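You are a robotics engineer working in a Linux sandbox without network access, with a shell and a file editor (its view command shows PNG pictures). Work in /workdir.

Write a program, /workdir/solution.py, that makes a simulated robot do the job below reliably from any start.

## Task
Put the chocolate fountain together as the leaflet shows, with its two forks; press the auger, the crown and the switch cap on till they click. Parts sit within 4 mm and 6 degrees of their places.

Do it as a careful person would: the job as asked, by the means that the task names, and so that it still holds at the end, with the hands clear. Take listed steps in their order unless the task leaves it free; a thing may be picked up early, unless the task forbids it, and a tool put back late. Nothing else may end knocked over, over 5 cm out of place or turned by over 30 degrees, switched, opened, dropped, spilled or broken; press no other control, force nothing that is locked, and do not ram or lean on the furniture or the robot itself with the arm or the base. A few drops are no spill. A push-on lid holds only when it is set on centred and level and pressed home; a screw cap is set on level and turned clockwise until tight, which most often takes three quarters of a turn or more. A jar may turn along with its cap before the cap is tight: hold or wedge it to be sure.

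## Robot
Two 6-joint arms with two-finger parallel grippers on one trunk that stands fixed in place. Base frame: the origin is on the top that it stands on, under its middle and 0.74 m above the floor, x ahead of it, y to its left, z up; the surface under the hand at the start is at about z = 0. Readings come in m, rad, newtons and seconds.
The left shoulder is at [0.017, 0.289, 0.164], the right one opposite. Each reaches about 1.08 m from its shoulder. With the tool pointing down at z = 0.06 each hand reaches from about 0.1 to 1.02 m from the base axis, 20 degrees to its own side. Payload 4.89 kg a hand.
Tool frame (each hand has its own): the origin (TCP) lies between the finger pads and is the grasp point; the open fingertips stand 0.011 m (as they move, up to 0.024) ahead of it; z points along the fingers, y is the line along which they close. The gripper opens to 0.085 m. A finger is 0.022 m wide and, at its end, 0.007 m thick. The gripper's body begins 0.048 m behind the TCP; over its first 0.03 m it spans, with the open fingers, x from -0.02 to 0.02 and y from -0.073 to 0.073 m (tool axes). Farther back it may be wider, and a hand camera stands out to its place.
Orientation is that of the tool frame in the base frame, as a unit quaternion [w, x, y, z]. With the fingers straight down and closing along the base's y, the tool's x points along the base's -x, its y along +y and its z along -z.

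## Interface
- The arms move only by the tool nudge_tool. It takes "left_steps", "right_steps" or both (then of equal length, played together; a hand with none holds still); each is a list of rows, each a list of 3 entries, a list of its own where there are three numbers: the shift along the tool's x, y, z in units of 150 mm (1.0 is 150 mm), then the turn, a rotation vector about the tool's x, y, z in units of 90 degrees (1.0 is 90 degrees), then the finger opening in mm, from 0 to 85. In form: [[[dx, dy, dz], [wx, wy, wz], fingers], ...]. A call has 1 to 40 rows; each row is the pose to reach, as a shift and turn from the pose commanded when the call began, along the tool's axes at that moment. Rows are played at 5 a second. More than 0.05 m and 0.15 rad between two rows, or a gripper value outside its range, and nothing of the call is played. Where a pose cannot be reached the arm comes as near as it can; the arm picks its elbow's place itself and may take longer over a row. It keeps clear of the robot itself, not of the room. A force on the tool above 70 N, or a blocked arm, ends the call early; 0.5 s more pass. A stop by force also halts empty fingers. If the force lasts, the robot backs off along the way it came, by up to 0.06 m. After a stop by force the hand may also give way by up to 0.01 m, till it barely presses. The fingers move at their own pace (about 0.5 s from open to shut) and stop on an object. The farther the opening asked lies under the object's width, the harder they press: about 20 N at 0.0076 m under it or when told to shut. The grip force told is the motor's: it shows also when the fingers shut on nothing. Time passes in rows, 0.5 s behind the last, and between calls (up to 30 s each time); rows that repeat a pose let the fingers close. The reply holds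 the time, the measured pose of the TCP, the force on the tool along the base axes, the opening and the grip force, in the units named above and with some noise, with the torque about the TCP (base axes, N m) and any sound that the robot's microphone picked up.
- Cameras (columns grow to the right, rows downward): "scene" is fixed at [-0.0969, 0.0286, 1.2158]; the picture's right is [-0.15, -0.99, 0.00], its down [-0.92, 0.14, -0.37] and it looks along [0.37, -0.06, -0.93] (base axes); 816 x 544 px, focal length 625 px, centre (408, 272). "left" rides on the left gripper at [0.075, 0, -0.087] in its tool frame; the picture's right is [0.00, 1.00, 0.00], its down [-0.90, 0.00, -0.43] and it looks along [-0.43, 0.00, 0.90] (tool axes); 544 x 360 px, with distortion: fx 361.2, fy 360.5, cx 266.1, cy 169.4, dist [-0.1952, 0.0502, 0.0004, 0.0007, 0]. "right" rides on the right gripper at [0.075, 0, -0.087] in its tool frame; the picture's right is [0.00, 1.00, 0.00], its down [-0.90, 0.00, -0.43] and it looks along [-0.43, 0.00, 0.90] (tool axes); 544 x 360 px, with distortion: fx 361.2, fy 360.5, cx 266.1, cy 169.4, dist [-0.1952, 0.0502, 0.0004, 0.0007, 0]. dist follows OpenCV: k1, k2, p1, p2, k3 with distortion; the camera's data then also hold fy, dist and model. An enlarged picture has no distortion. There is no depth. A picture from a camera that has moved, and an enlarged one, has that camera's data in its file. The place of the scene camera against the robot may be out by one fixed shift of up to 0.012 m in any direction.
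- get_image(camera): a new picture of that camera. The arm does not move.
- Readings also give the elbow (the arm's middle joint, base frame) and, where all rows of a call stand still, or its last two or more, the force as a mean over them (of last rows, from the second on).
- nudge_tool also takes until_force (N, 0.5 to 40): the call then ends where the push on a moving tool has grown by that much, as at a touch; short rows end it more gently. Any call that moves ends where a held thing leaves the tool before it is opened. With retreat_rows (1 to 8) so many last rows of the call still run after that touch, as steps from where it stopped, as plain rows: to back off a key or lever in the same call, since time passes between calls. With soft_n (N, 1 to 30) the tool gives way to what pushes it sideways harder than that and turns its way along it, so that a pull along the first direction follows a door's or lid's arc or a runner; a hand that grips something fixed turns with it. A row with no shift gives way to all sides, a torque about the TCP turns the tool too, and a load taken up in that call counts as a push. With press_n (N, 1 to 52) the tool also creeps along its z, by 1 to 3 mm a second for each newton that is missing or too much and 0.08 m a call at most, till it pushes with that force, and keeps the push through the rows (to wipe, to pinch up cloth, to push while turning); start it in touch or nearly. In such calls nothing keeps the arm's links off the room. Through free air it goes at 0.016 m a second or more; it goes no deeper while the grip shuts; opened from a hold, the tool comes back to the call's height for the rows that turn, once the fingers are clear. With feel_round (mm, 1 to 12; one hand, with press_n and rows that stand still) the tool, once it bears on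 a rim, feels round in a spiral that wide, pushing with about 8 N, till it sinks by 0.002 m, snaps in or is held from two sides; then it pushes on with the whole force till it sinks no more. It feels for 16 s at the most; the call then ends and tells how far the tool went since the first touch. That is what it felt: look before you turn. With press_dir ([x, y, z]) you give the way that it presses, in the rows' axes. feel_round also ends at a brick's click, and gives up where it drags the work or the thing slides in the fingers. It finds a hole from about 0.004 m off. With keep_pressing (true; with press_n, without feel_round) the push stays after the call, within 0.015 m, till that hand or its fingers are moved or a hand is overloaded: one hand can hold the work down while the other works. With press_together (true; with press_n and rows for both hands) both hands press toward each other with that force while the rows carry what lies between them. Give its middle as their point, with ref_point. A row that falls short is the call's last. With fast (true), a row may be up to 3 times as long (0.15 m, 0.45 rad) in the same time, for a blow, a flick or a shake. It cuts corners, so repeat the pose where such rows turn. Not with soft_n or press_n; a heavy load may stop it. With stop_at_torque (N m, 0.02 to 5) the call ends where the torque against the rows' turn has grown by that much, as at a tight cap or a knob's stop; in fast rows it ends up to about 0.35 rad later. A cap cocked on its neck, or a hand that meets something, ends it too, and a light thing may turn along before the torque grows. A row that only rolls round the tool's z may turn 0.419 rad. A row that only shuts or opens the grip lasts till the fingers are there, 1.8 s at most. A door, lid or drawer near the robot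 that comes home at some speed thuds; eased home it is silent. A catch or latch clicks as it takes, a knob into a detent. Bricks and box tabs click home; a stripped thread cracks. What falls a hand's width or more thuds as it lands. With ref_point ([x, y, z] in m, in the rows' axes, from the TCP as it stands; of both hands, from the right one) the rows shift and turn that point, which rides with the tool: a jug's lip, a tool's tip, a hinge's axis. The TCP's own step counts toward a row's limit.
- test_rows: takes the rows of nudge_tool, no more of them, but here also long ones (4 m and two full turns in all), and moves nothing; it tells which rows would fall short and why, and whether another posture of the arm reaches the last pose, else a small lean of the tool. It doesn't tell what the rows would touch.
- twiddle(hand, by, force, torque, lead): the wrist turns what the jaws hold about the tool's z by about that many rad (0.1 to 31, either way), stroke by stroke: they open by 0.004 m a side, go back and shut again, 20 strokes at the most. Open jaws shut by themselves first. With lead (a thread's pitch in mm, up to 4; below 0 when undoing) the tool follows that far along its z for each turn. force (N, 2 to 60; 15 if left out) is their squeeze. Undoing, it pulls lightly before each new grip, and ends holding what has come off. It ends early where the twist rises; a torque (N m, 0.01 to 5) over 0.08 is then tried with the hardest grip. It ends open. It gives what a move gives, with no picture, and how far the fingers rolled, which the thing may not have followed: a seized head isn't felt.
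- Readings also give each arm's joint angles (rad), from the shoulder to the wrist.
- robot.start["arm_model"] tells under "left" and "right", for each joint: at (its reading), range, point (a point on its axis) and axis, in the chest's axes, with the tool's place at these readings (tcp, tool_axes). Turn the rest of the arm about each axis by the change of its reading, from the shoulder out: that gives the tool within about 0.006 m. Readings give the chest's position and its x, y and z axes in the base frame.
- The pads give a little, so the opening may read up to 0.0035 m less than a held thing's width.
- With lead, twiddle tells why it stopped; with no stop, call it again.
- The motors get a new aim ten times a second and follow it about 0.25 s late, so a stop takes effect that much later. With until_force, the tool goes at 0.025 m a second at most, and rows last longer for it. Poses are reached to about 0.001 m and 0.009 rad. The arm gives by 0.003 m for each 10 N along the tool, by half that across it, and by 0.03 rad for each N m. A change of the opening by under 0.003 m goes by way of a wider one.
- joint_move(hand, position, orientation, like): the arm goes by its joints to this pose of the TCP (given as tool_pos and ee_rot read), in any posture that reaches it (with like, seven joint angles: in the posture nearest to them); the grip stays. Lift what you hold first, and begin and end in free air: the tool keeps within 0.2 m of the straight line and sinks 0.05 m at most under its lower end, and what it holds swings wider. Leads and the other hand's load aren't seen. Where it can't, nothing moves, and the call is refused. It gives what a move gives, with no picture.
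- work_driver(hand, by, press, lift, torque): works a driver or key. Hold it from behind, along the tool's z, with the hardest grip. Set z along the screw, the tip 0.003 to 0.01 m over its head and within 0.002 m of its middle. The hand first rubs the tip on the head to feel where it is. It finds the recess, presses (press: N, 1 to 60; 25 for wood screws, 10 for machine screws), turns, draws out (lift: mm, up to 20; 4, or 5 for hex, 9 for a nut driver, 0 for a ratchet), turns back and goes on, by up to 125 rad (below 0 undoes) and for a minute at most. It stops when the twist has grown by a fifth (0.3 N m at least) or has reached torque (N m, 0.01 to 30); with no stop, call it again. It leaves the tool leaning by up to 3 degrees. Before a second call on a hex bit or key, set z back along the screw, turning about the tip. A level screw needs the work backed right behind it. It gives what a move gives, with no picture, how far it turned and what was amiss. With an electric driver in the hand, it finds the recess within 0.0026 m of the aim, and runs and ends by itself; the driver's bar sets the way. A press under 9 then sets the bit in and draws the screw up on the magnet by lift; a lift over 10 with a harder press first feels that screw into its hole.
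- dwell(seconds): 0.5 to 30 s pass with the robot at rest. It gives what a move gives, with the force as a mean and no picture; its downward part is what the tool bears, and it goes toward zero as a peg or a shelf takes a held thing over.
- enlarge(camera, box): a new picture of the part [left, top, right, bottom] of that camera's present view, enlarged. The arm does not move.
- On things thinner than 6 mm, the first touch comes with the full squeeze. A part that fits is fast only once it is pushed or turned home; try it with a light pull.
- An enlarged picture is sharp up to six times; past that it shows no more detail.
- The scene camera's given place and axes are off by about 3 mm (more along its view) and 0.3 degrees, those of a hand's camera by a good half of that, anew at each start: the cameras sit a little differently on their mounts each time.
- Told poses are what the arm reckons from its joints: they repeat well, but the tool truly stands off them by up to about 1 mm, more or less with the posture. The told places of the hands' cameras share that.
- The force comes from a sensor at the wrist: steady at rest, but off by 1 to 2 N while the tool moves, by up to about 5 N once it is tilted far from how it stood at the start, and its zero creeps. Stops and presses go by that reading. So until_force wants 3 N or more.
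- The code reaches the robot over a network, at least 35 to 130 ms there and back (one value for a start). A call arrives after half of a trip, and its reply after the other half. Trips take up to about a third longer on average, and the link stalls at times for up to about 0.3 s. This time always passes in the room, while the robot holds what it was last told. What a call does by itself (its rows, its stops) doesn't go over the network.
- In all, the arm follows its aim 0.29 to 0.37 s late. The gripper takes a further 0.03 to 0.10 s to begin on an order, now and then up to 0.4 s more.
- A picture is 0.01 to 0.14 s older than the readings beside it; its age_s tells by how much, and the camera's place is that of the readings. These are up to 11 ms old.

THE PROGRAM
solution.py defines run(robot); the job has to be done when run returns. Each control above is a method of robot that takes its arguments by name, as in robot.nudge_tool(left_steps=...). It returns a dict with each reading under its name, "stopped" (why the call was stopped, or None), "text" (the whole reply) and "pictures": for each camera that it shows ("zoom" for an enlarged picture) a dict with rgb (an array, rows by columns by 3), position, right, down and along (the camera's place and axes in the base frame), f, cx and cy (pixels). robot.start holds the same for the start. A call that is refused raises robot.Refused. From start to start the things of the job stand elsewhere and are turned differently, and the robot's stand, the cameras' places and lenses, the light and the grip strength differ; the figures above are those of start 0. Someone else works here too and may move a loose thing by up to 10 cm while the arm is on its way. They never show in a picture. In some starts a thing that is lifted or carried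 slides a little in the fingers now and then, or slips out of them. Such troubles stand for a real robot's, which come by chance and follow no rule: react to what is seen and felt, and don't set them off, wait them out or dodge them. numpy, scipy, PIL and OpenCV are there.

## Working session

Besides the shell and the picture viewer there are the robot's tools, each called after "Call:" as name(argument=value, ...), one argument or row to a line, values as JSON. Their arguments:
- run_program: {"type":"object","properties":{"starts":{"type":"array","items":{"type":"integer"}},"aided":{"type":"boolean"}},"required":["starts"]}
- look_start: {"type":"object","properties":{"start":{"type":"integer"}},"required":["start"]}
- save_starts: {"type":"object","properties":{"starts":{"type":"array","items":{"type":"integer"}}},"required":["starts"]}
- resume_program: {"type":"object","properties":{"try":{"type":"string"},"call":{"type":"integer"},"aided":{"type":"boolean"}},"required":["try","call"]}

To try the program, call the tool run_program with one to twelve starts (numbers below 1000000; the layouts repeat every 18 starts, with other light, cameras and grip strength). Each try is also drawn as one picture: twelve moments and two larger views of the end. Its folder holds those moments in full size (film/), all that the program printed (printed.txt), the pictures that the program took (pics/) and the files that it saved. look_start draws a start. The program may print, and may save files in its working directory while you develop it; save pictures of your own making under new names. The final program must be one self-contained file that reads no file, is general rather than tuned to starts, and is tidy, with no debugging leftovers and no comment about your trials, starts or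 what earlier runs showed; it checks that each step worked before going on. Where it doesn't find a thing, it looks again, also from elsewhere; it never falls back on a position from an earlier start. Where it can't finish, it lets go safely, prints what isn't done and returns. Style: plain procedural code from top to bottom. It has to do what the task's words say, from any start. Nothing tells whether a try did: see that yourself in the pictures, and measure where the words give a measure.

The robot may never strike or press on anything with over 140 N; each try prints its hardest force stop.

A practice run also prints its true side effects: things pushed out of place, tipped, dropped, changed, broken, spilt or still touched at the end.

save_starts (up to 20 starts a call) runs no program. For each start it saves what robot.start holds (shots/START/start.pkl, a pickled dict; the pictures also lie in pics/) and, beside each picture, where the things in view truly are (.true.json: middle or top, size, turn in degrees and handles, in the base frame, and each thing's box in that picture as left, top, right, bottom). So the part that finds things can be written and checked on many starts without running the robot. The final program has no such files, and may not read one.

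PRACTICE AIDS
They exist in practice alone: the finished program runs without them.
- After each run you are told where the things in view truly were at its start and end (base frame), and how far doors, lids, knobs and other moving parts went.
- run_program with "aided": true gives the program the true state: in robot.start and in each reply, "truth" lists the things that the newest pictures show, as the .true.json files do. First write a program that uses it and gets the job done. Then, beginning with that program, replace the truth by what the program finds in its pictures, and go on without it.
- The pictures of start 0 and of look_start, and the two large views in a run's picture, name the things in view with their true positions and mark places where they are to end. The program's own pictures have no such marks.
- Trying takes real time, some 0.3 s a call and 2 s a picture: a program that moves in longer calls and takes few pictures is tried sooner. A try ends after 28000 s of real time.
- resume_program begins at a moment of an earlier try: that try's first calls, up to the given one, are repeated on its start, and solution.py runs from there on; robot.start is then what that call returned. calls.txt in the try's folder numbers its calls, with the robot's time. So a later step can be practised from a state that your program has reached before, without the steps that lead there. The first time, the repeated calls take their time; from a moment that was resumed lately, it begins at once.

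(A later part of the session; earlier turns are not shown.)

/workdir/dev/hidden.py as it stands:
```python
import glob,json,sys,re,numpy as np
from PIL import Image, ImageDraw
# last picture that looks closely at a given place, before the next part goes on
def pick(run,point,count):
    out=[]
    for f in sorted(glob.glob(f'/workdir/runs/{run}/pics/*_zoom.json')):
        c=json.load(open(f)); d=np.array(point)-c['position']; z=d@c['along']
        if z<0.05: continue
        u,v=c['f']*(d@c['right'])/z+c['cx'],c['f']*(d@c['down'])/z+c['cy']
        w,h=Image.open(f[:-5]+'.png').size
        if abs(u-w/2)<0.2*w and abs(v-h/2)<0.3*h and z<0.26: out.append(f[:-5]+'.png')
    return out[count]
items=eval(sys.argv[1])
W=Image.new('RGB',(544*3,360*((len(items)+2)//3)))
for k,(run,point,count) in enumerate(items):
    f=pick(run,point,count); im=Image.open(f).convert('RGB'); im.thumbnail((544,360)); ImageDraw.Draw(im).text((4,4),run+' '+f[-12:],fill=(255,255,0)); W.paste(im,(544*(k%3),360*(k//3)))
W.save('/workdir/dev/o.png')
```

View /workdir/dev/o.png

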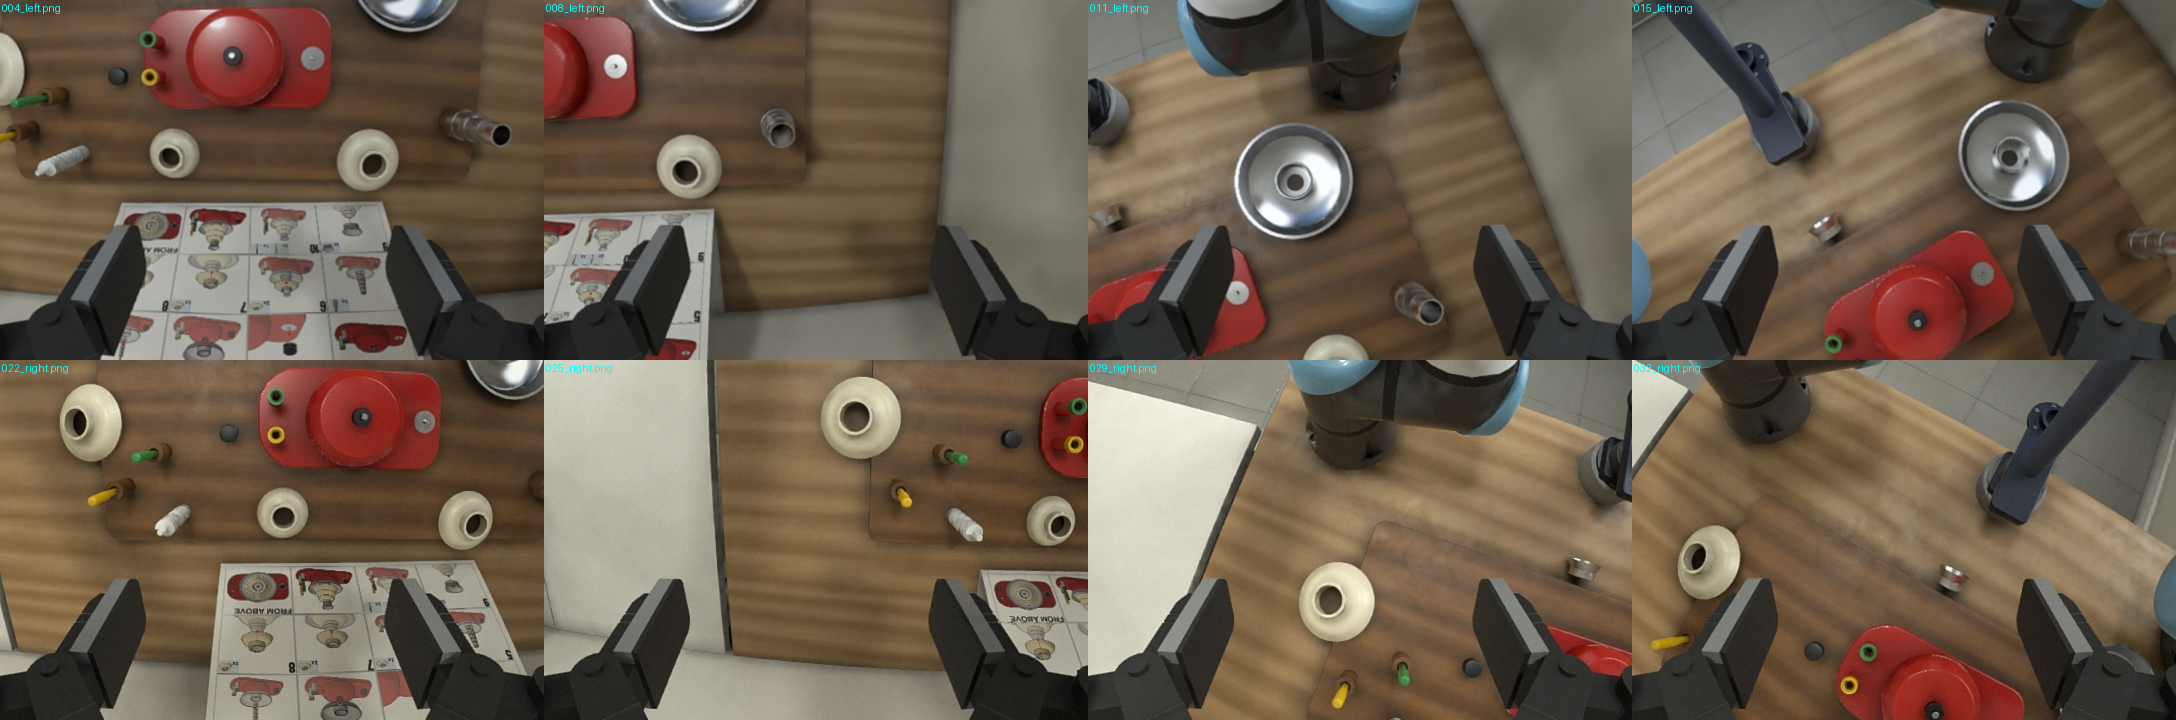

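Call:
run_program(
  starts=[210,211,212,213,214,216,217,218,219,220,221,222],
)

```text
start 210: the program ran to its end; ended at 1125 s after 587 calls; force stops 0; side effects: none; picture: runs/036_start210/film.png
truly, at the start (base frame, m): fountain basin middle [0.205, 0.225, 0.032], turned 95.0 degrees; fountain tower middle [0.374, 0.27, 0.08], turned -68.0 degrees; large tier middle [0.217, -0.311, 0.031], turned 150.0 degrees; middle tier middle [0.474, 0.081, 0.031], turned 10.0 degrees; small tier middle [0.514, -0.431, 0.025], turned -131.0 degrees; dipping fork middle [0.379, -0.33, 0.075], turned -90.0 degrees; dipping fork middle [0.429, -0.39, 0.075], turned -90.0 degrees; auger middle [0.468, -0.305, 0.078], turned -90.0 degrees; fountain crown middle [0.485, -0.085, 0.027], turned 5.0 degrees; switch cap middle [0.533, 0.194, 0.013], turned 90.0 degrees; fountain base middle [0.333, -0.06, 0.056], turned -90.0 degrees; walnut board middle [0.353, -0.06, 0.033], turned -90.0 degrees; fountain leaflet middle [0.64, -0.06, 0.133], turned -90.0 degrees
truly, at the end (base frame, m): fountain basin middle [0.334, -0.06, 0.09], turned 95.0 degrees; fountain tower middle [0.334, -0.06, 0.142], turned -62.0 degrees; large tier middle [0.334, -0.06, 0.123], turned 155.0 degrees; middle tier middle [0.334, -0.059, 0.153], turned 9.0 degrees; small tier middle [0.334, -0.06, 0.181], turned -106.0 degrees; dipping fork middle [0.31, -0.168, 0.089], turned -175.0 degrees; dipping fork middle [0.356, -0.167, 0.089], turned -90.0 degrees; auger middle [0.333, -0.06, 0.148], turned -50.0 degrees; fountain crown middle [0.334, -0.06, 0.211], turned 5.0 degrees; switch cap middle [0.333, 0.046, 0.04], turned 17.0 degrees
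An arm did not get to its goal: stopped in row 16 (right hand): the held thing left the tool; the commanded pose is now the measured one
The small tier has slipped out of the right hand.
The small tier is not where it was expected; looking for it.
The green fork has slipped out of the left hand.
The green fork is not where it was expected; looking for it.
The fountain is put together.

start 211: the program ran to its end; ended at 684 s after 361 calls; force stops 0; side effects: none; picture: runs/036_start211/film.png
truly, at the start (base frame, m): fountain basin middle [0.222, 0.206, 0.032], turned -130.0 degrees; fountain tower middle [0.501, 0.224, 0.08], turned -113.0 degrees; large tier middle [0.267, -0.356, 0.031], turned -42.0 degrees; middle tier middle [0.476, 0.036, 0.031], turned -100.0 degrees; small tier middle [0.443, -0.22, 0.031], turned -90.0 degrees; dipping fork middle [0.379, -0.33, 0.075], turned -90.0 degrees; dipping fork middle [0.43, -0.39, 0.075], turned -90.0 degrees; auger middle [0.468, -0.305, 0.078], turned -90.0 degrees; fountain crown middle [0.465, -0.098, 0.027], turned 12.0 degrees; switch cap middle [0.42, -0.339, 0.024], turned 75.0 degrees; fountain leaflet middle [0.642, -0.044, 0.133], turned -89.0 degrees; fountain base middle [0.333, -0.06, 0.056], turned -90.0 degrees; walnut board middle [0.353, -0.06, 0.033], turned -90.0 degrees
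truly, at the end (base frame, m): fountain basin middle [0.332, -0.06, 0.09], turned -131.0 degrees; fountain tower middle [0.333, -0.06, 0.142], turned -113.0 degrees; large tier middle [0.334, -0.06, 0.123], turned -132.0 degrees; middle tier middle [0.333, -0.059, 0.153], turned -100.0 degrees; small tier middle [0.333, -0.06, 0.181], turned -90.0 degrees; dipping fork middle [0.31, -0.168, 0.089], turned -91.0 degrees; dipping fork middle [0.358, -0.169, 0.089], turned -90.0 degrees; auger middle [0.333, -0.06, 0.148], turned -39.0 degrees; fountain crown middle [0.333, -0.06, 0.211], turned 10.0 degrees
The fountain is put together.

start 212: the program ran to its end; ended at 745 s after 373 calls; force stops 0; side effects: none; picture: runs/036_start212/film.png
truly, at the start (base frame, m): fountain basin middle [0.181, 0.243, 0.032], turned -69.0 degrees; fountain tower middle [0.395, 0.33, 0.08], turned -103.0 degrees; large tier middle [0.125, -0.188, 0.028], turned -4.0 degrees; middle tier middle [0.401, 0.16, 0.031], turned -90.0 degrees; small tier middle [0.393, -0.17, 0.031], turned -90.0 degrees; dipping fork middle [0.329, -0.28, 0.075], turned -90.0 degrees; dipping fork middle [0.379, -0.34, 0.075], turned -90.0 degrees; auger middle [0.418, -0.255, 0.078], turned -90.0 degrees; fountain crown middle [0.13, -0.054, 0.02], turned -118.0 degrees; switch cap middle [0.442, 0.255, 0.024], turned 84.0 degrees; fountain leaflet middle [0.589, -0.032, 0.133], turned -94.0 degrees; fountain base middle [0.283, -0.01, 0.056], turned -90.0 degrees; walnut board middle [0.303, -0.01, 0.033], turned -90.0 degrees
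truly, at the end (base frame, m): fountain basin middle [0.283, -0.011, 0.09], turned -70.0 degrees; fountain tower middle [0.283, -0.01, 0.142], turned -103.0 degrees; large tier middle [0.284, -0.01, 0.123], turned -4.0 degrees; middle tier middle [0.284, -0.01, 0.153], turned -90.0 degrees; small tier middle [0.283, -0.01, 0.181], turned -89.0 degrees; dipping fork middle [0.258, -0.118, 0.089], turned -90.0 degrees; dipping fork middle [0.308, -0.117, 0.089], turned -90.0 degrees; fountain crown middle [0.283, -0.01, 0.211], turned -125.0 degrees; switch cap middle [0.283, 0.096, 0.04], turned 84.0 degrees
The small tier is not where it was expected; looking for it.
The fountain is put together.

start 213: the program ran to its end; ended at 752 s after 375 calls; force stops 0; side effects: none; picture: runs/036_start213/film.png
truly, at the start (base frame, m): fountain basin middle [0.243, 0.323, 0.032], turned -157.0 degrees; fountain tower middle [0.494, 0.336, 0.08], turned -52.0 degrees; large tier middle [0.271, -0.251, 0.031], turned 26.0 degrees; middle tier middle [0.451, 0.21, 0.031], turned -90.0 degrees; small tier middle [0.483, -0.125, 0.031], turned 171.0 degrees; dipping fork middle [0.379, -0.23, 0.075], turned -90.0 degrees; dipping fork middle [0.429, -0.29, 0.075], turned -90.0 degrees; auger middle [0.468, -0.205, 0.078], turned -90.0 degrees; fountain crown middle [0.474, 0.103, 0.027], turned 96.0 degrees; switch cap middle [0.135, 0.053, 0.013], turned -134.0 degrees; fountain leaflet middle [0.645, 0.027, 0.133], turned -89.0 degrees; fountain base middle [0.333, 0.04, 0.056], turned -90.0 degrees; walnut board middle [0.353, 0.04, 0.033], turned -90.0 degrees
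truly, at the end (base frame, m): fountain basin middle [0.333, 0.041, 0.09], turned -157.0 degrees; fountain tower middle [0.333, 0.041, 0.142], turned -102.0 degrees; large tier middle [0.333, 0.04, 0.123], turned -54.0 degrees; middle tier middle [0.333, 0.041, 0.153], turned -90.0 degrees; small tier middle [0.333, 0.04, 0.181], turned 171.0 degrees; dipping fork middle [0.308, -0.067, 0.089], turned -90.0 degrees; dipping fork middle [0.358, -0.067, 0.089], turned -90.0 degrees; fountain crown middle [0.333, 0.041, 0.211], turned 96.0 degrees; switch cap middle [0.333, 0.146, 0.04], turned -150.0 degrees
The fountain is put together.

start 214: the program ran to its end; ended at 632 s after 340 calls; force stops 0; side effects: none; picture: runs/036_start214/film.png
truly, at the start (base frame, m): fountain basin middle [0.309, 0.384, 0.032], turned -98.0 degrees; fountain tower middle [0.477, 0.408, 0.08], turned -115.0 degrees; large tier middle [0.167, -0.198, 0.026], turned 144.0 degrees; middle tier middle [0.451, 0.21, 0.031], turned -90.0 degrees; small tier middle [0.467, -0.369, 0.016], turned 108.0 degrees; dipping fork middle [0.379, -0.23, 0.075], turned -90.0 degrees; dipping fork middle [0.429, -0.29, 0.075], turned -90.0 degrees; auger middle [0.468, -0.205, 0.078], turned -90.0 degrees; fountain crown middle [0.491, -0.275, 0.027], turned 77.0 degrees; switch cap middle [0.354, -0.179, 0.024], turned 10.0 degrees; fountain leaflet middle [0.645, 0.057, 0.133], turned -90.0 degrees; fountain base middle [0.333, 0.04, 0.056], turned -90.0 degrees; walnut board middle [0.353, 0.04, 0.033], turned -90.0 degrees
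truly, at the end (base frame, m): fountain basin middle [0.333, 0.04, 0.09], turned -98.0 degrees; fountain tower middle [0.333, 0.04, 0.142], turned -175.0 degrees; large tier middle [0.333, 0.041, 0.123], turned 145.0 degrees; middle tier middle [0.333, 0.04, 0.153], turned -90.0 degrees; small tier middle [0.333, 0.04, 0.181], turned 108.0 degrees; dipping fork middle [0.309, -0.068, 0.089], turned -90.0 degrees; dipping fork middle [0.359, -0.067, 0.089], turned -90.0 degrees; auger middle [0.333, 0.04, 0.148], turned -90.0 degrees; fountain crown middle [0.333, 0.04, 0.211], turned 76.0 degrees; switch cap middle [0.333, 0.146, 0.04], turned 9.0 degrees
The fountain is put together.

start 216: the program ran to its end; ended at 737 s after 381 calls; force stops 0; side effects: none; picture: runs/036_start216/film.png
truly, at the start (base frame, m): fountain basin middle [0.246, 0.383, 0.032], turned 72.0 degrees; fountain tower middle [0.451, 0.316, 0.08], turned -111.0 degrees; large tier middle [0.138, -0.181, 0.03], turned -101.0 degrees; middle tier middle [0.419, 0.172, 0.031], turned -87.0 degrees; small tier middle [0.304, -0.35, 0.026], turned 58.0 degrees; dipping fork middle [0.329, -0.23, 0.075], turned -90.0 degrees; dipping fork middle [0.379, -0.29, 0.075], turned -90.0 degrees; auger middle [0.418, -0.205, 0.078], turned -90.0 degrees; fountain crown middle [0.15, 0.016, 0.027], turned -169.0 degrees; switch cap middle [0.307, -0.176, 0.024], turned -10.0 degrees; fountain leaflet middle [0.597, 0.048, 0.133], turned -89.0 degrees; fountain base middle [0.283, 0.04, 0.056], turned -90.0 degrees; walnut board middle [0.303, 0.04, 0.033], turned -90.0 degrees
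truly, at the end (base frame, m): fountain basin middle [0.282, 0.04, 0.09], turned 128.0 degrees; fountain tower middle [0.282, 0.04, 0.142], turned -111.0 degrees; large tier middle [0.283, 0.04, 0.123], turned -101.0 degrees; middle tier middle [0.283, 0.04, 0.153], turned -87.0 degrees; small tier middle [0.283, 0.04, 0.181], turned 59.0 degrees; dipping fork middle [0.26, -0.068, 0.089], turned -91.0 degrees; dipping fork middle [0.309, -0.068, 0.089], turned -90.0 degrees; auger middle [0.283, 0.04, 0.148], turned -90.0 degrees; fountain crown middle [0.282, 0.04, 0.211], turned -79.0 degrees; switch cap middle [0.283, 0.146, 0.04], turned -7.0 degrees
The basin has slipped out of the right hand.
The basin is not where it was expected; looking for it.
The fountain is put together.

start 217: the program ran to its end; ended at 620 s after 338 calls; force stops 0; side effects: none; picture: runs/036_start217/film.png
truly, at the start (base frame, m): fountain basin middle [0.239, 0.285, 0.032], turned 175.0 degrees; fountain tower middle [0.458, 0.287, 0.08], turned -80.0 degrees; large tier middle [0.263, -0.255, 0.031], turned 33.0 degrees; middle tier middle [0.47, 0.174, 0.031], turned 90.0 degrees; small tier middle [0.557, -0.249, 0.016], turned 43.0 degrees; dipping fork middle [0.379, -0.23, 0.075], turned -90.0 degrees; dipping fork middle [0.429, -0.29, 0.075], turned -90.0 degrees; auger middle [0.468, -0.205, 0.078], turned -90.0 degrees; fountain crown middle [0.491, 0.015, 0.027], turned -14.0 degrees; switch cap middle [0.369, -0.129, 0.024], turned -141.0 degrees; fountain leaflet middle [0.641, 0.035, 0.133], turned -88.0 degrees; fountain base middle [0.333, 0.04, 0.056], turned -90.0 degrees; walnut board middle [0.353, 0.04, 0.033], turned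 -90.0 degrees
truly, at the end (base frame, m): fountain basin middle [0.333, 0.039, 0.09], turned 174.0 degrees; fountain tower middle [0.333, 0.039, 0.142], turned -78.0 degrees; large tier middle [0.333, 0.04, 0.123], turned -47.0 degrees; middle tier middle [0.333, 0.039, 0.153], turned 90.0 degrees; small tier middle [0.333, 0.039, 0.181], turned 43.0 degrees; dipping fork middle [0.309, -0.067, 0.089], turned -91.0 degrees; dipping fork middle [0.356, -0.068, 0.089], turned -90.0 degrees; auger middle [0.333, 0.04, 0.148], turned -90.0 degrees; fountain crown middle [0.333, 0.039, 0.211], turned -15.0 degrees
The fountain is put together.

start 218: the program ran to its end; ended at 658 s after 340 calls; force stops 0; side effects: none; picture: runs/036_start218/film.png
truly, at the start (base frame, m): fountain basin middle [0.262, 0.273, 0.032], turned 175.0 degrees; fountain tower middle [0.477, 0.382, 0.08], turned -124.0 degrees; large tier middle [0.231, -0.243, 0.031], turned 171.0 degrees; middle tier middle [0.473, 0.226, 0.031], turned 172.0 degrees; small tier middle [0.443, -0.12, 0.031], turned -90.0 degrees; dipping fork middle [0.379, -0.23, 0.075], turned -90.0 degrees; dipping fork middle [0.429, -0.29, 0.075], turned -90.0 degrees; auger middle [0.468, -0.205, 0.078], turned -90.0 degrees; fountain crown middle [0.179, -0.088, 0.02], turned -108.0 degrees; switch cap middle [0.51, -0.117, 0.024], turned 107.0 degrees; fountain leaflet middle [0.646, 0.028, 0.133], turned -90.0 degrees; fountain base middle [0.333, 0.04, 0.056], turned -90.0 degrees; walnut board middle [0.353, 0.04, 0.033], turned -90.0 degrees
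truly, at the end (base frame, m): fountain basin middle [0.333, 0.04, 0.09], turned 175.0 degrees; fountain tower middle [0.333, 0.04, 0.142], turned -175.0 degrees; large tier middle [0.334, 0.04, 0.123], turned 91.0 degrees; middle tier middle [0.333, 0.04, 0.153], turned 172.0 degrees; small tier middle [0.333, 0.039, 0.181], turned -90.0 degrees; dipping fork middle [0.309, -0.067, 0.089], turned -91.0 degrees; dipping fork middle [0.359, -0.068, 0.089], turned -90.0 degrees; auger middle [0.333, 0.04, 0.148], turned -90.0 degrees; fountain crown middle [0.333, 0.04, 0.211], turned -110.0 degrees; switch cap middle [0.333, 0.146, 0.04], turned 136.0 degrees
The fountain is put together.

start 219: the program ran to its end; ended at 630 s after 336 calls; force stops 0; side effects: none; picture: runs/036_start219/film.png
truly, at the start (base frame, m): fountain basin middle [0.342, 0.388, 0.032], turned -93.0 degrees; fountain tower middle [0.479, 0.378, 0.08], turned 17.0 degrees; large tier middle [0.259, -0.252, 0.031], turned 98.0 degrees; middle tier middle [0.451, 0.21, 0.031], turned -90.0 degrees; small tier middle [0.514, -0.332, 0.025], turned 174.0 degrees; dipping fork middle [0.379, -0.23, 0.075], turned -90.0 degrees; dipping fork middle [0.429, -0.29, 0.075], turned -90.0 degrees; auger middle [0.468, -0.205, 0.078], turned -90.0 degrees; fountain crown middle [0.483, -0.059, 0.027], turned 165.0 degrees; fountain leaflet middle [0.639, 0.12, 0.133], turned -93.0 degrees; fountain base middle [0.333, 0.04, 0.056], turned -90.0 degrees; walnut board middle [0.353, 0.04, 0.033], turned -90.0 degrees
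truly, at the end (base frame, m): fountain basin middle [0.332, 0.039, 0.09], turned -93.0 degrees; fountain tower middle [0.333, 0.04, 0.142], turned -32.0 degrees; large tier middle [0.333, 0.04, 0.123], turned 17.0 degrees; middle tier middle [0.333, 0.04, 0.153], turned -89.0 degrees; small tier middle [0.333, 0.04, 0.181], turned -148.0 degrees; dipping fork middle [0.308, -0.069, 0.089], turned -91.0 degrees; dipping fork middle [0.357, -0.069, 0.089], turned -90.0 degrees; auger middle [0.333, 0.04, 0.148], turned -90.0 degrees; fountain crown middle [0.333, 0.04, 0.211], turned 165.0 degrees; switch cap middle [0.333, 0.146, 0.04], turned 143.0 degrees
The fountain is put together.

start 220: the program ran to its end; ended at 759 s after 396 calls; force stops 0; side effects: none; picture: runs/036_start220/film.png
truly, at the start (base frame, m): fountain basin middle [0.246, 0.367, 0.032], turned 164.0 degrees; fountain tower middle [0.443, 0.581, 0.02], turned 175.0 degrees; large tier middle [0.273, -0.207, 0.031], turned 46.0 degrees; middle tier middle [0.451, 0.26, 0.031], turned -90.0 degrees; small tier middle [0.556, -0.187, 0.016], turned 100.0 degrees; dipping fork middle [0.379, -0.18, 0.075], turned -90.0 degrees; dipping fork middle [0.429, -0.24, 0.075], turned -90.0 degrees; auger middle [0.468, -0.155, 0.078], turned -90.0 degrees; fountain crown middle [0.482, 0.086, 0.027], turned 63.0 degrees; switch cap middle [0.203, 0.067, 0.024], turned 83.0 degrees; fountain leaflet middle [0.637, 0.088, 0.133], turned -89.0 degrees; fountain base middle [0.333, 0.09, 0.056], turned -90.0 degrees; walnut board middle [0.353, 0.09, 0.033], turned -90.0 degrees
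truly, at the end (base frame, m): fountain basin middle [0.332, 0.09, 0.09], turned 164.0 degrees; fountain tower middle [0.333, 0.09, 0.142], turned 21.0 degrees; large tier middle [0.333, 0.09, 0.123], turned 46.0 degrees; middle tier middle [0.333, 0.09, 0.153], turned -91.0 degrees; small tier middle [0.333, 0.09, 0.181], turned 99.0 degrees; dipping fork middle [0.309, -0.019, 0.089], turned -90.0 degrees; dipping fork middle [0.359, -0.018, 0.089], turned -90.0 degrees; fountain crown middle [0.333, 0.09, 0.211], turned 63.0 degrees; switch cap middle [0.333, 0.196, 0.04], turned 84.0 degrees; fountain base middle [0.333, 0.09, 0.056], turned -90.0 degrees
The fountain is put together.

start 221: the program ran to its end; ended at 902 s after 436 calls; force stops 0; side effects: none; picture: runs/036_start221/film.png
truly, at the start (base frame, m): fountain basin middle [0.25, 0.357, 0.032], turned -120.0 degrees; fountain tower middle [-0.002, 0.176, 0.02], turned -91.0 degrees; large tier middle [0.123, 0.051, 0.027], turned -102.0 degrees; middle tier middle [0.502, 0.327, 0.024], turned -87.0 degrees; small tier middle [0.268, -0.298, 0.031], turned -90.0 degrees; dipping fork middle [0.329, -0.23, 0.075], turned -90.0 degrees; dipping fork middle [0.379, -0.29, 0.075], turned -90.0 degrees; auger middle [0.418, -0.205, 0.078], turned -90.0 degrees; fountain crown middle [0.443, -0.009, 0.027], turned 142.0 degrees; switch cap middle [0.414, 0.144, 0.024], turned 113.0 degrees; fountain leaflet middle [0.597, 0.023, 0.133], turned -91.0 degrees; fountain base middle [0.283, 0.04, 0.056], turned -90.0 degrees; walnut board middle [0.303, 0.04, 0.033], turned -90.0 degrees
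truly, at the end (base frame, m): fountain basin middle [0.282, 0.039, 0.09], turned -70.0 degrees; fountain tower middle [0.283, 0.039, 0.142], turned -127.0 degrees; large tier middle [0.283, 0.039, 0.123], turned -102.0 degrees; middle tier middle [0.283, 0.039, 0.153], turned -137.0 degrees; small tier middle [0.283, 0.039, 0.181], turned -89.0 degrees; dipping fork middle [0.26, -0.068, 0.089], turned -90.0 degrees; dipping fork middle [0.307, -0.068, 0.089], turned -90.0 degrees; auger middle [0.283, 0.04, 0.148], turned -90.0 degrees; fountain crown middle [0.283, 0.039, 0.211], turned 142.0 degrees; switch cap middle [0.283, 0.146, 0.04], turned 113.0 degrees
The fountain is put together.

start 222: the program ran to its end; ended at 936 s after 519 calls; force stops 0; side effects: none; picture: runs/036_start222/film.png
truly, at the start (base frame, m): fountain basin middle [0.213, 0.242, 0.032], turned -43.0 degrees; fountain tower middle [0.641, 0.209, 0.02], turned 82.0 degrees; large tier middle [0.22, -0.349, 0.031], turned -29.0 degrees; middle tier middle [0.162, -0.027, 0.025], turned 25.0 degrees; small tier middle [0.488, -0.115, 0.031], turned 178.0 degrees; dipping fork middle [0.379, -0.33, 0.075], turned -90.0 degrees; dipping fork middle [0.429, -0.39, 0.075], turned -90.0 degrees; auger middle [0.468, -0.305, 0.078], turned -90.0 degrees; fountain crown middle [0.55, -0.331, 0.012], turned 100.0 degrees; switch cap middle [0.221, -0.168, 0.024], turned 23.0 degrees; fountain leaflet middle [0.645, -0.07, 0.133], turned -90.0 degrees; fountain base middle [0.333, -0.06, 0.056], turned -90.0 degrees; walnut board middle [0.353, -0.06, 0.033], turned -90.0 degrees
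truly, at the end (base frame, m): fountain basin middle [0.334, -0.061, 0.09], turned -43.0 degrees; fountain tower middle [0.333, -0.061, 0.142], turned 105.0 degrees; large tier middle [0.333, -0.061, 0.123], turned -69.0 degrees; middle tier middle [0.333, -0.06, 0.153], turned 37.0 degrees; small tier middle [0.334, -0.06, 0.181], turned 176.0 degrees; dipping fork middle [0.309, -0.168, 0.089], turned -90.0 degrees; dipping fork middle [0.359, -0.168, 0.089], turned -91.0 degrees; auger middle [0.333, -0.06, 0.148], turned -50.0 degrees; fountain crown middle [0.333, -0.061, 0.211], turned 101.0 degrees; switch cap middle [0.333, 0.046, 0.04], turned 23.0 degrees
An arm did not get to its goal: stopped in row 11 (right hand): the held thing left the tool; the commanded pose is now the measured one
The middle tier has slipped out of the right hand.
The middle tier is not where it was expected; looking for it.
The small tier has slipped out of the left hand.
The small tier is not where it was expected; looking for it.
The small tier is not where it was expected; looking for it.
The fountain is put together.
```

```bash
cd /workdir; python3 dev/hidden.py "[('036_start211',(.333,.046,.04),-1),('036_start217',(.333,.146,.04),-1),('036_start212',(.283,-.01,.215),-1),('036_start213',(.333,.04,.215),-1),('036_start220',(.333,.09,.215),-1),('036_start210',(.309,-.168,.10),-1)]"
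python3 - <<'E'
import glob
from PIL import Image, ImageDraw
for s in (210,222):
    fs=sorted(glob.glob(f'/workdir/runs/036_start{s}/pics/*.png'))[21:]
    W=Image.new('RGB',(166*12,110*((len(fs)+11)//12)))
    for k,f in enumerate(fs):
        im=Image.open(f).convert('RGB'); im.thumbnail((166,110)); ImageDraw.Draw(im).text((2,2),f.split('/')[-1][:3],fill=(0,255,255)); W.paste(im,(166*(k%12),110*(k//12)))
    W.save(f'/workdir/dev/all{s}.png')
E
md5sum solution.py runs/036_start222/solution.py; grep -nE 'open\(|pickle|truth|imread|start ?[0-9]' solution.py
```

```text
80ef1b7a0d9141d84081089698e32607  solution.py
80ef1b7a0d9141d84081089698e32607  runs/036_start222/solution.py
```

View /workdir/dev/o.png

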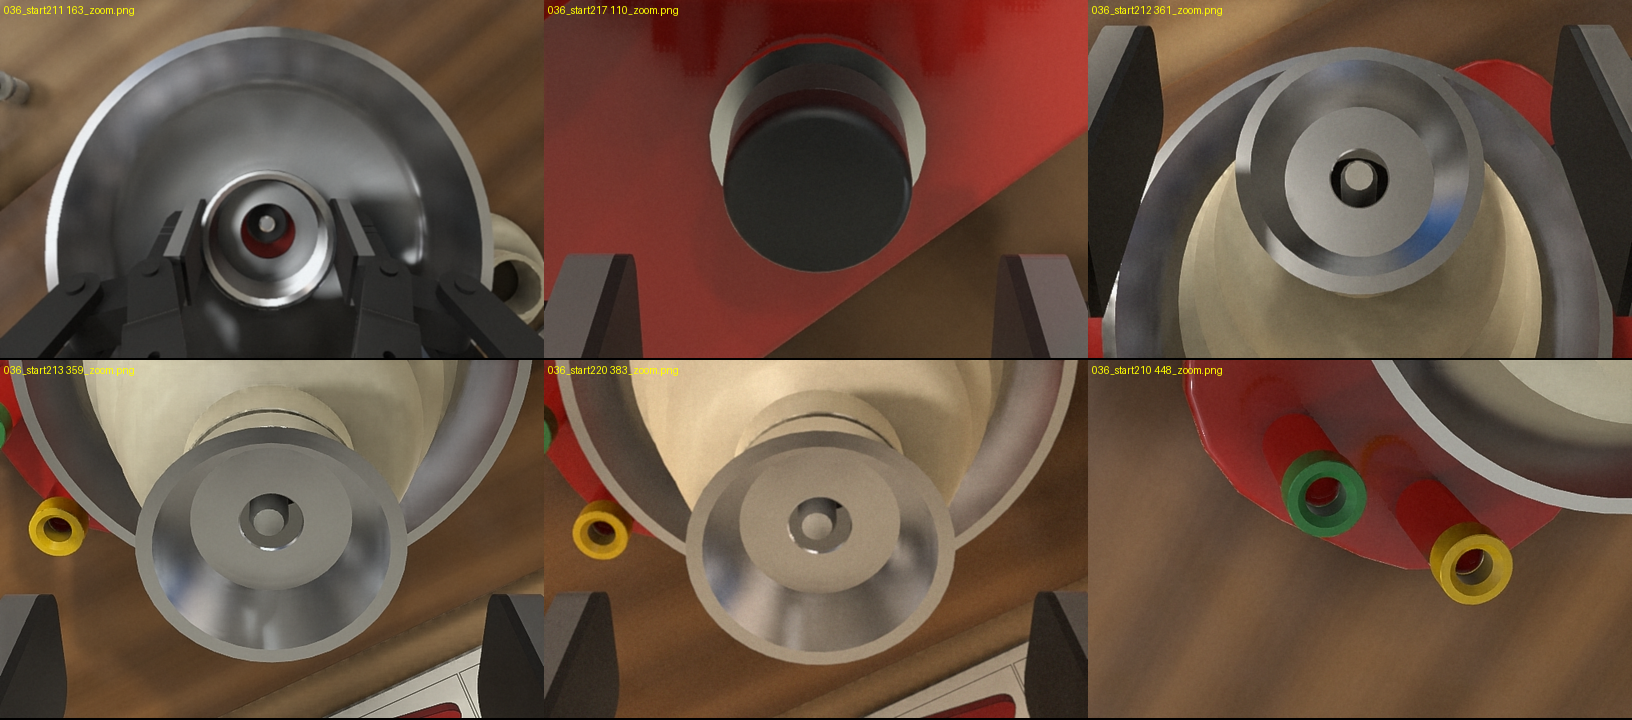

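View /workdir/dev/all210.png

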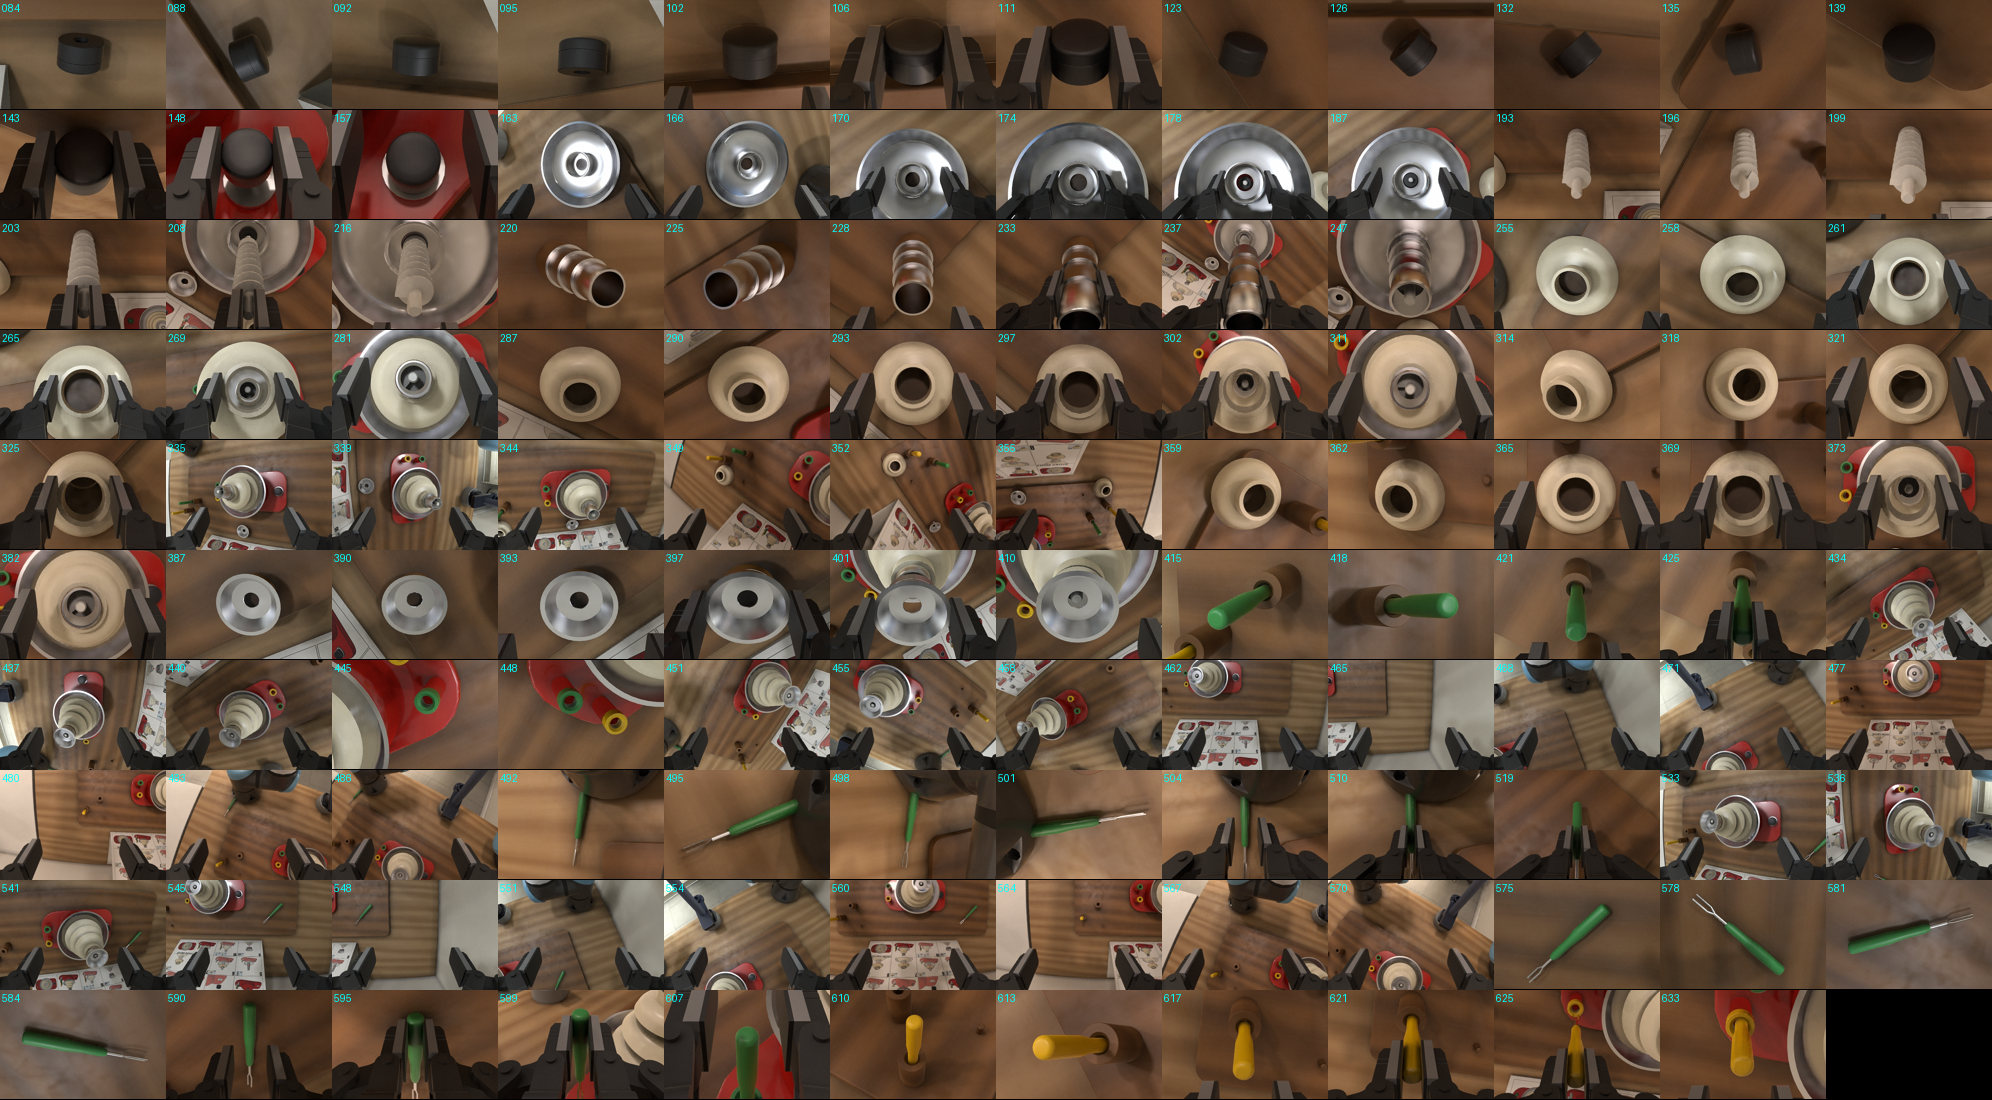

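View /workdir/dev/all222.png

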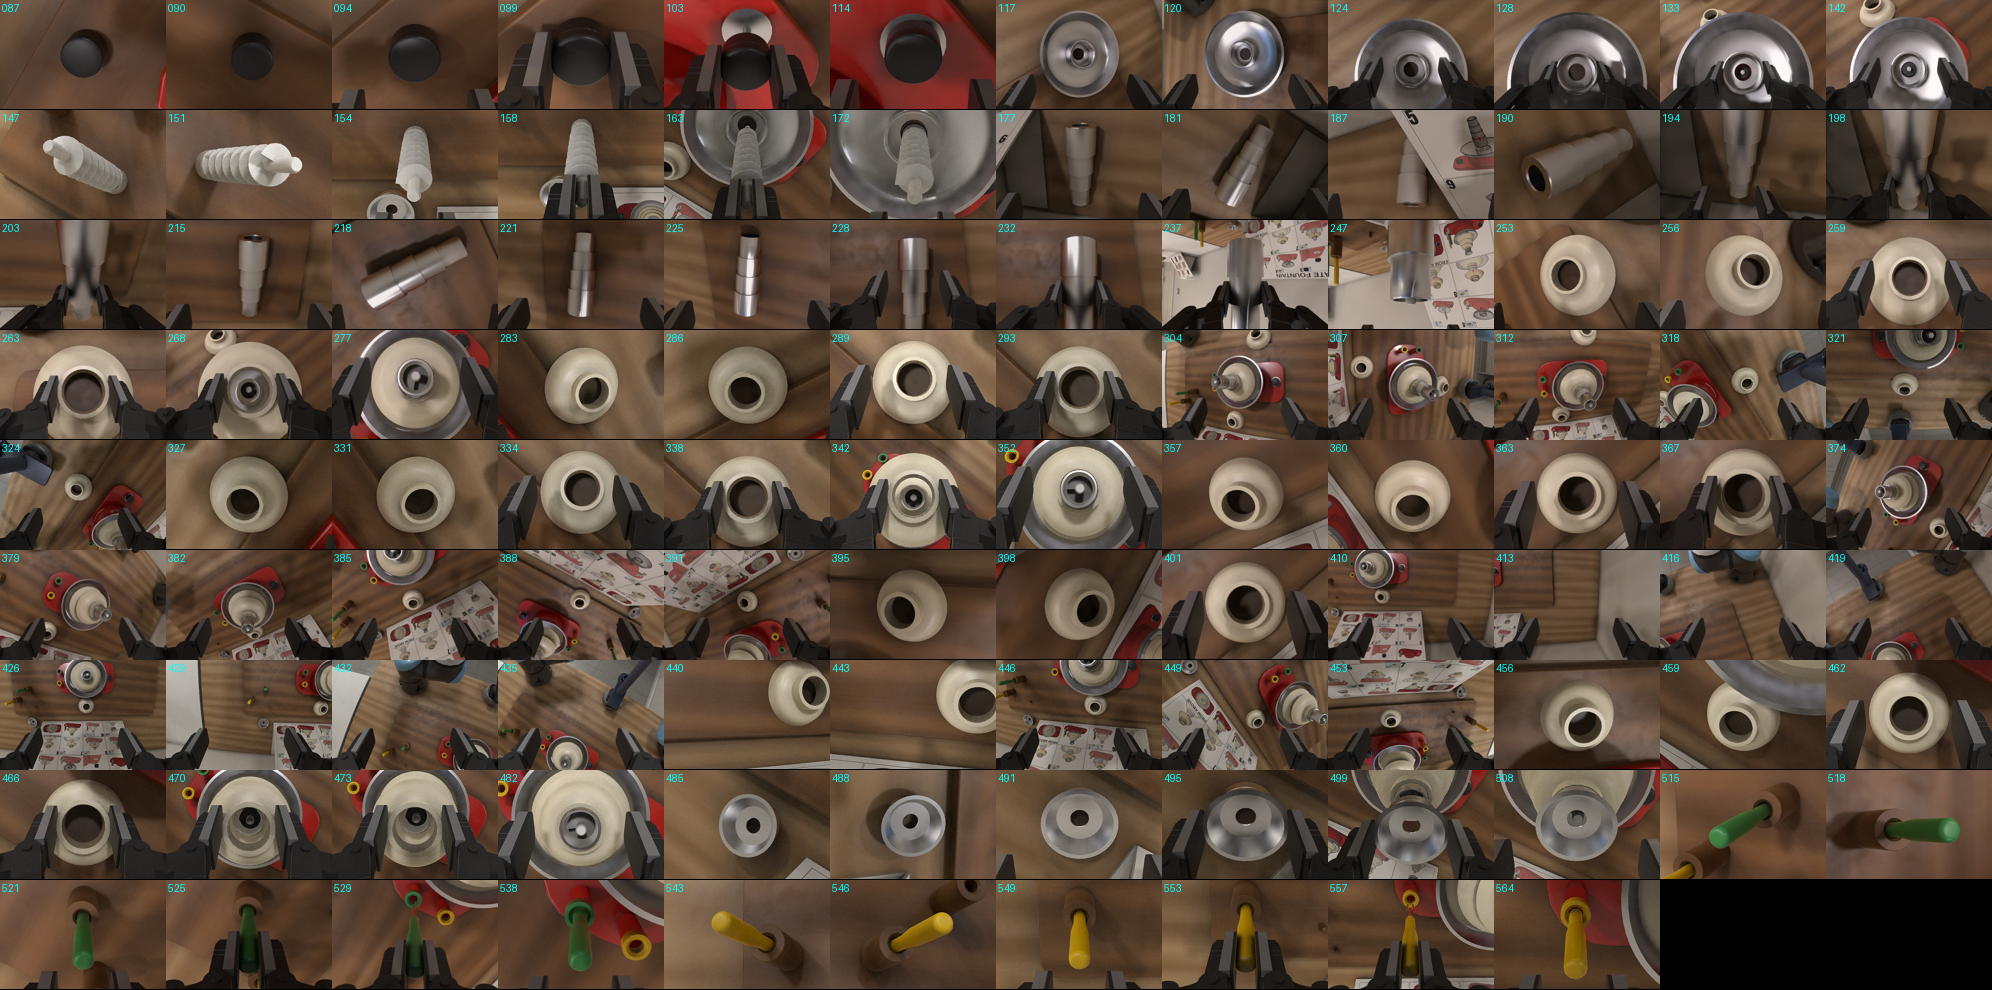

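```bash
cd /workdir; python3 - <<'E'
import glob
from PIL import Image, ImageDraw
fs=[f for f in sorted(glob.glob('/workdir/runs/036_start211/pics/*.png')) if 100<int(f.split('/')[-1][:3])<175][-9:]
W=Image.new('RGB',(400*3,265*3))
for k,f in enumerate(fs):
    im=Image.open(f).convert('RGB'); im.thumbnail((400,265)); ImageDraw.Draw(im).text((2,2),f.split('/')[-1][:3],fill=(0,255,255)); W.paste(im,(400*(k%3),265*(k//3)))
W.save('/workdir/dev/o.png')
E
grep -c 'slipped out' runs/03[56]_*/printed.txt | grep -v ':0'
```

```text
runs/035_start198/printed.txt:1
runs/035_start207/printed.txt:1
runs/036_start210/printed.txt:2
runs/036_start216/printed.txt:1
runs/036_start222/printed.txt:2
```

View /workdir/dev/o.png

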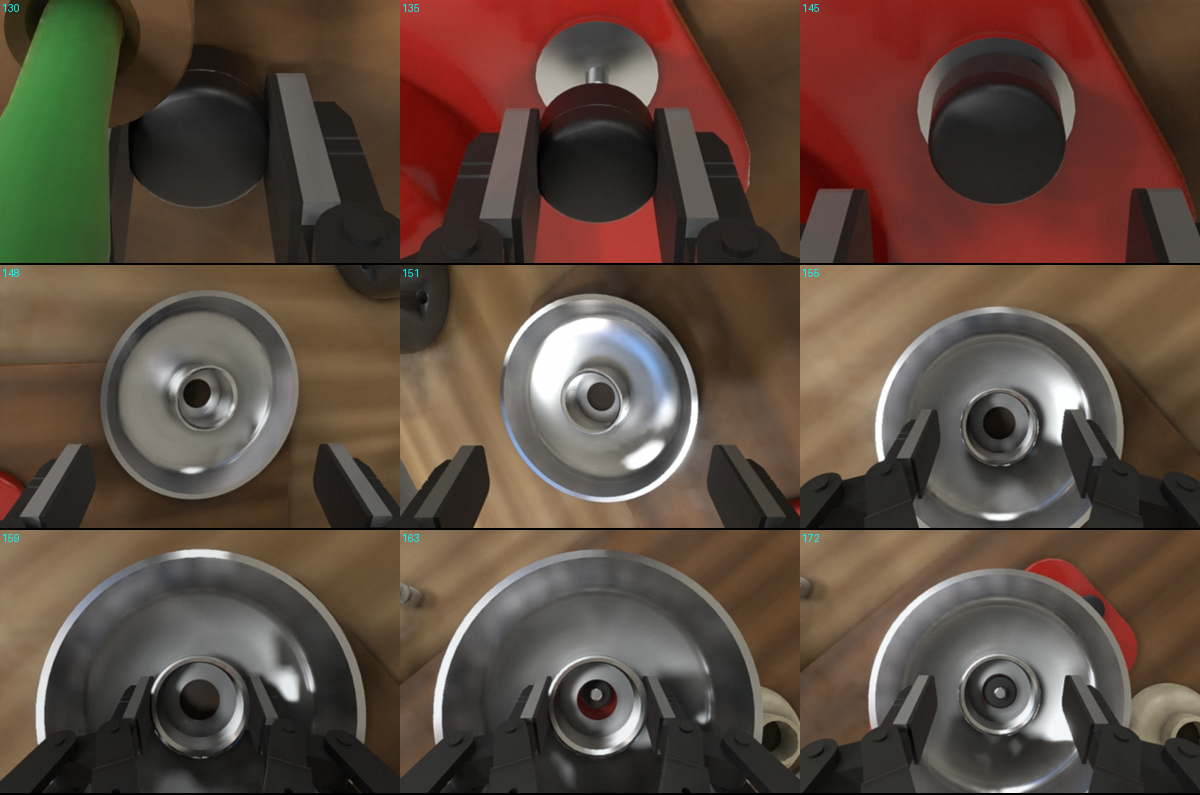

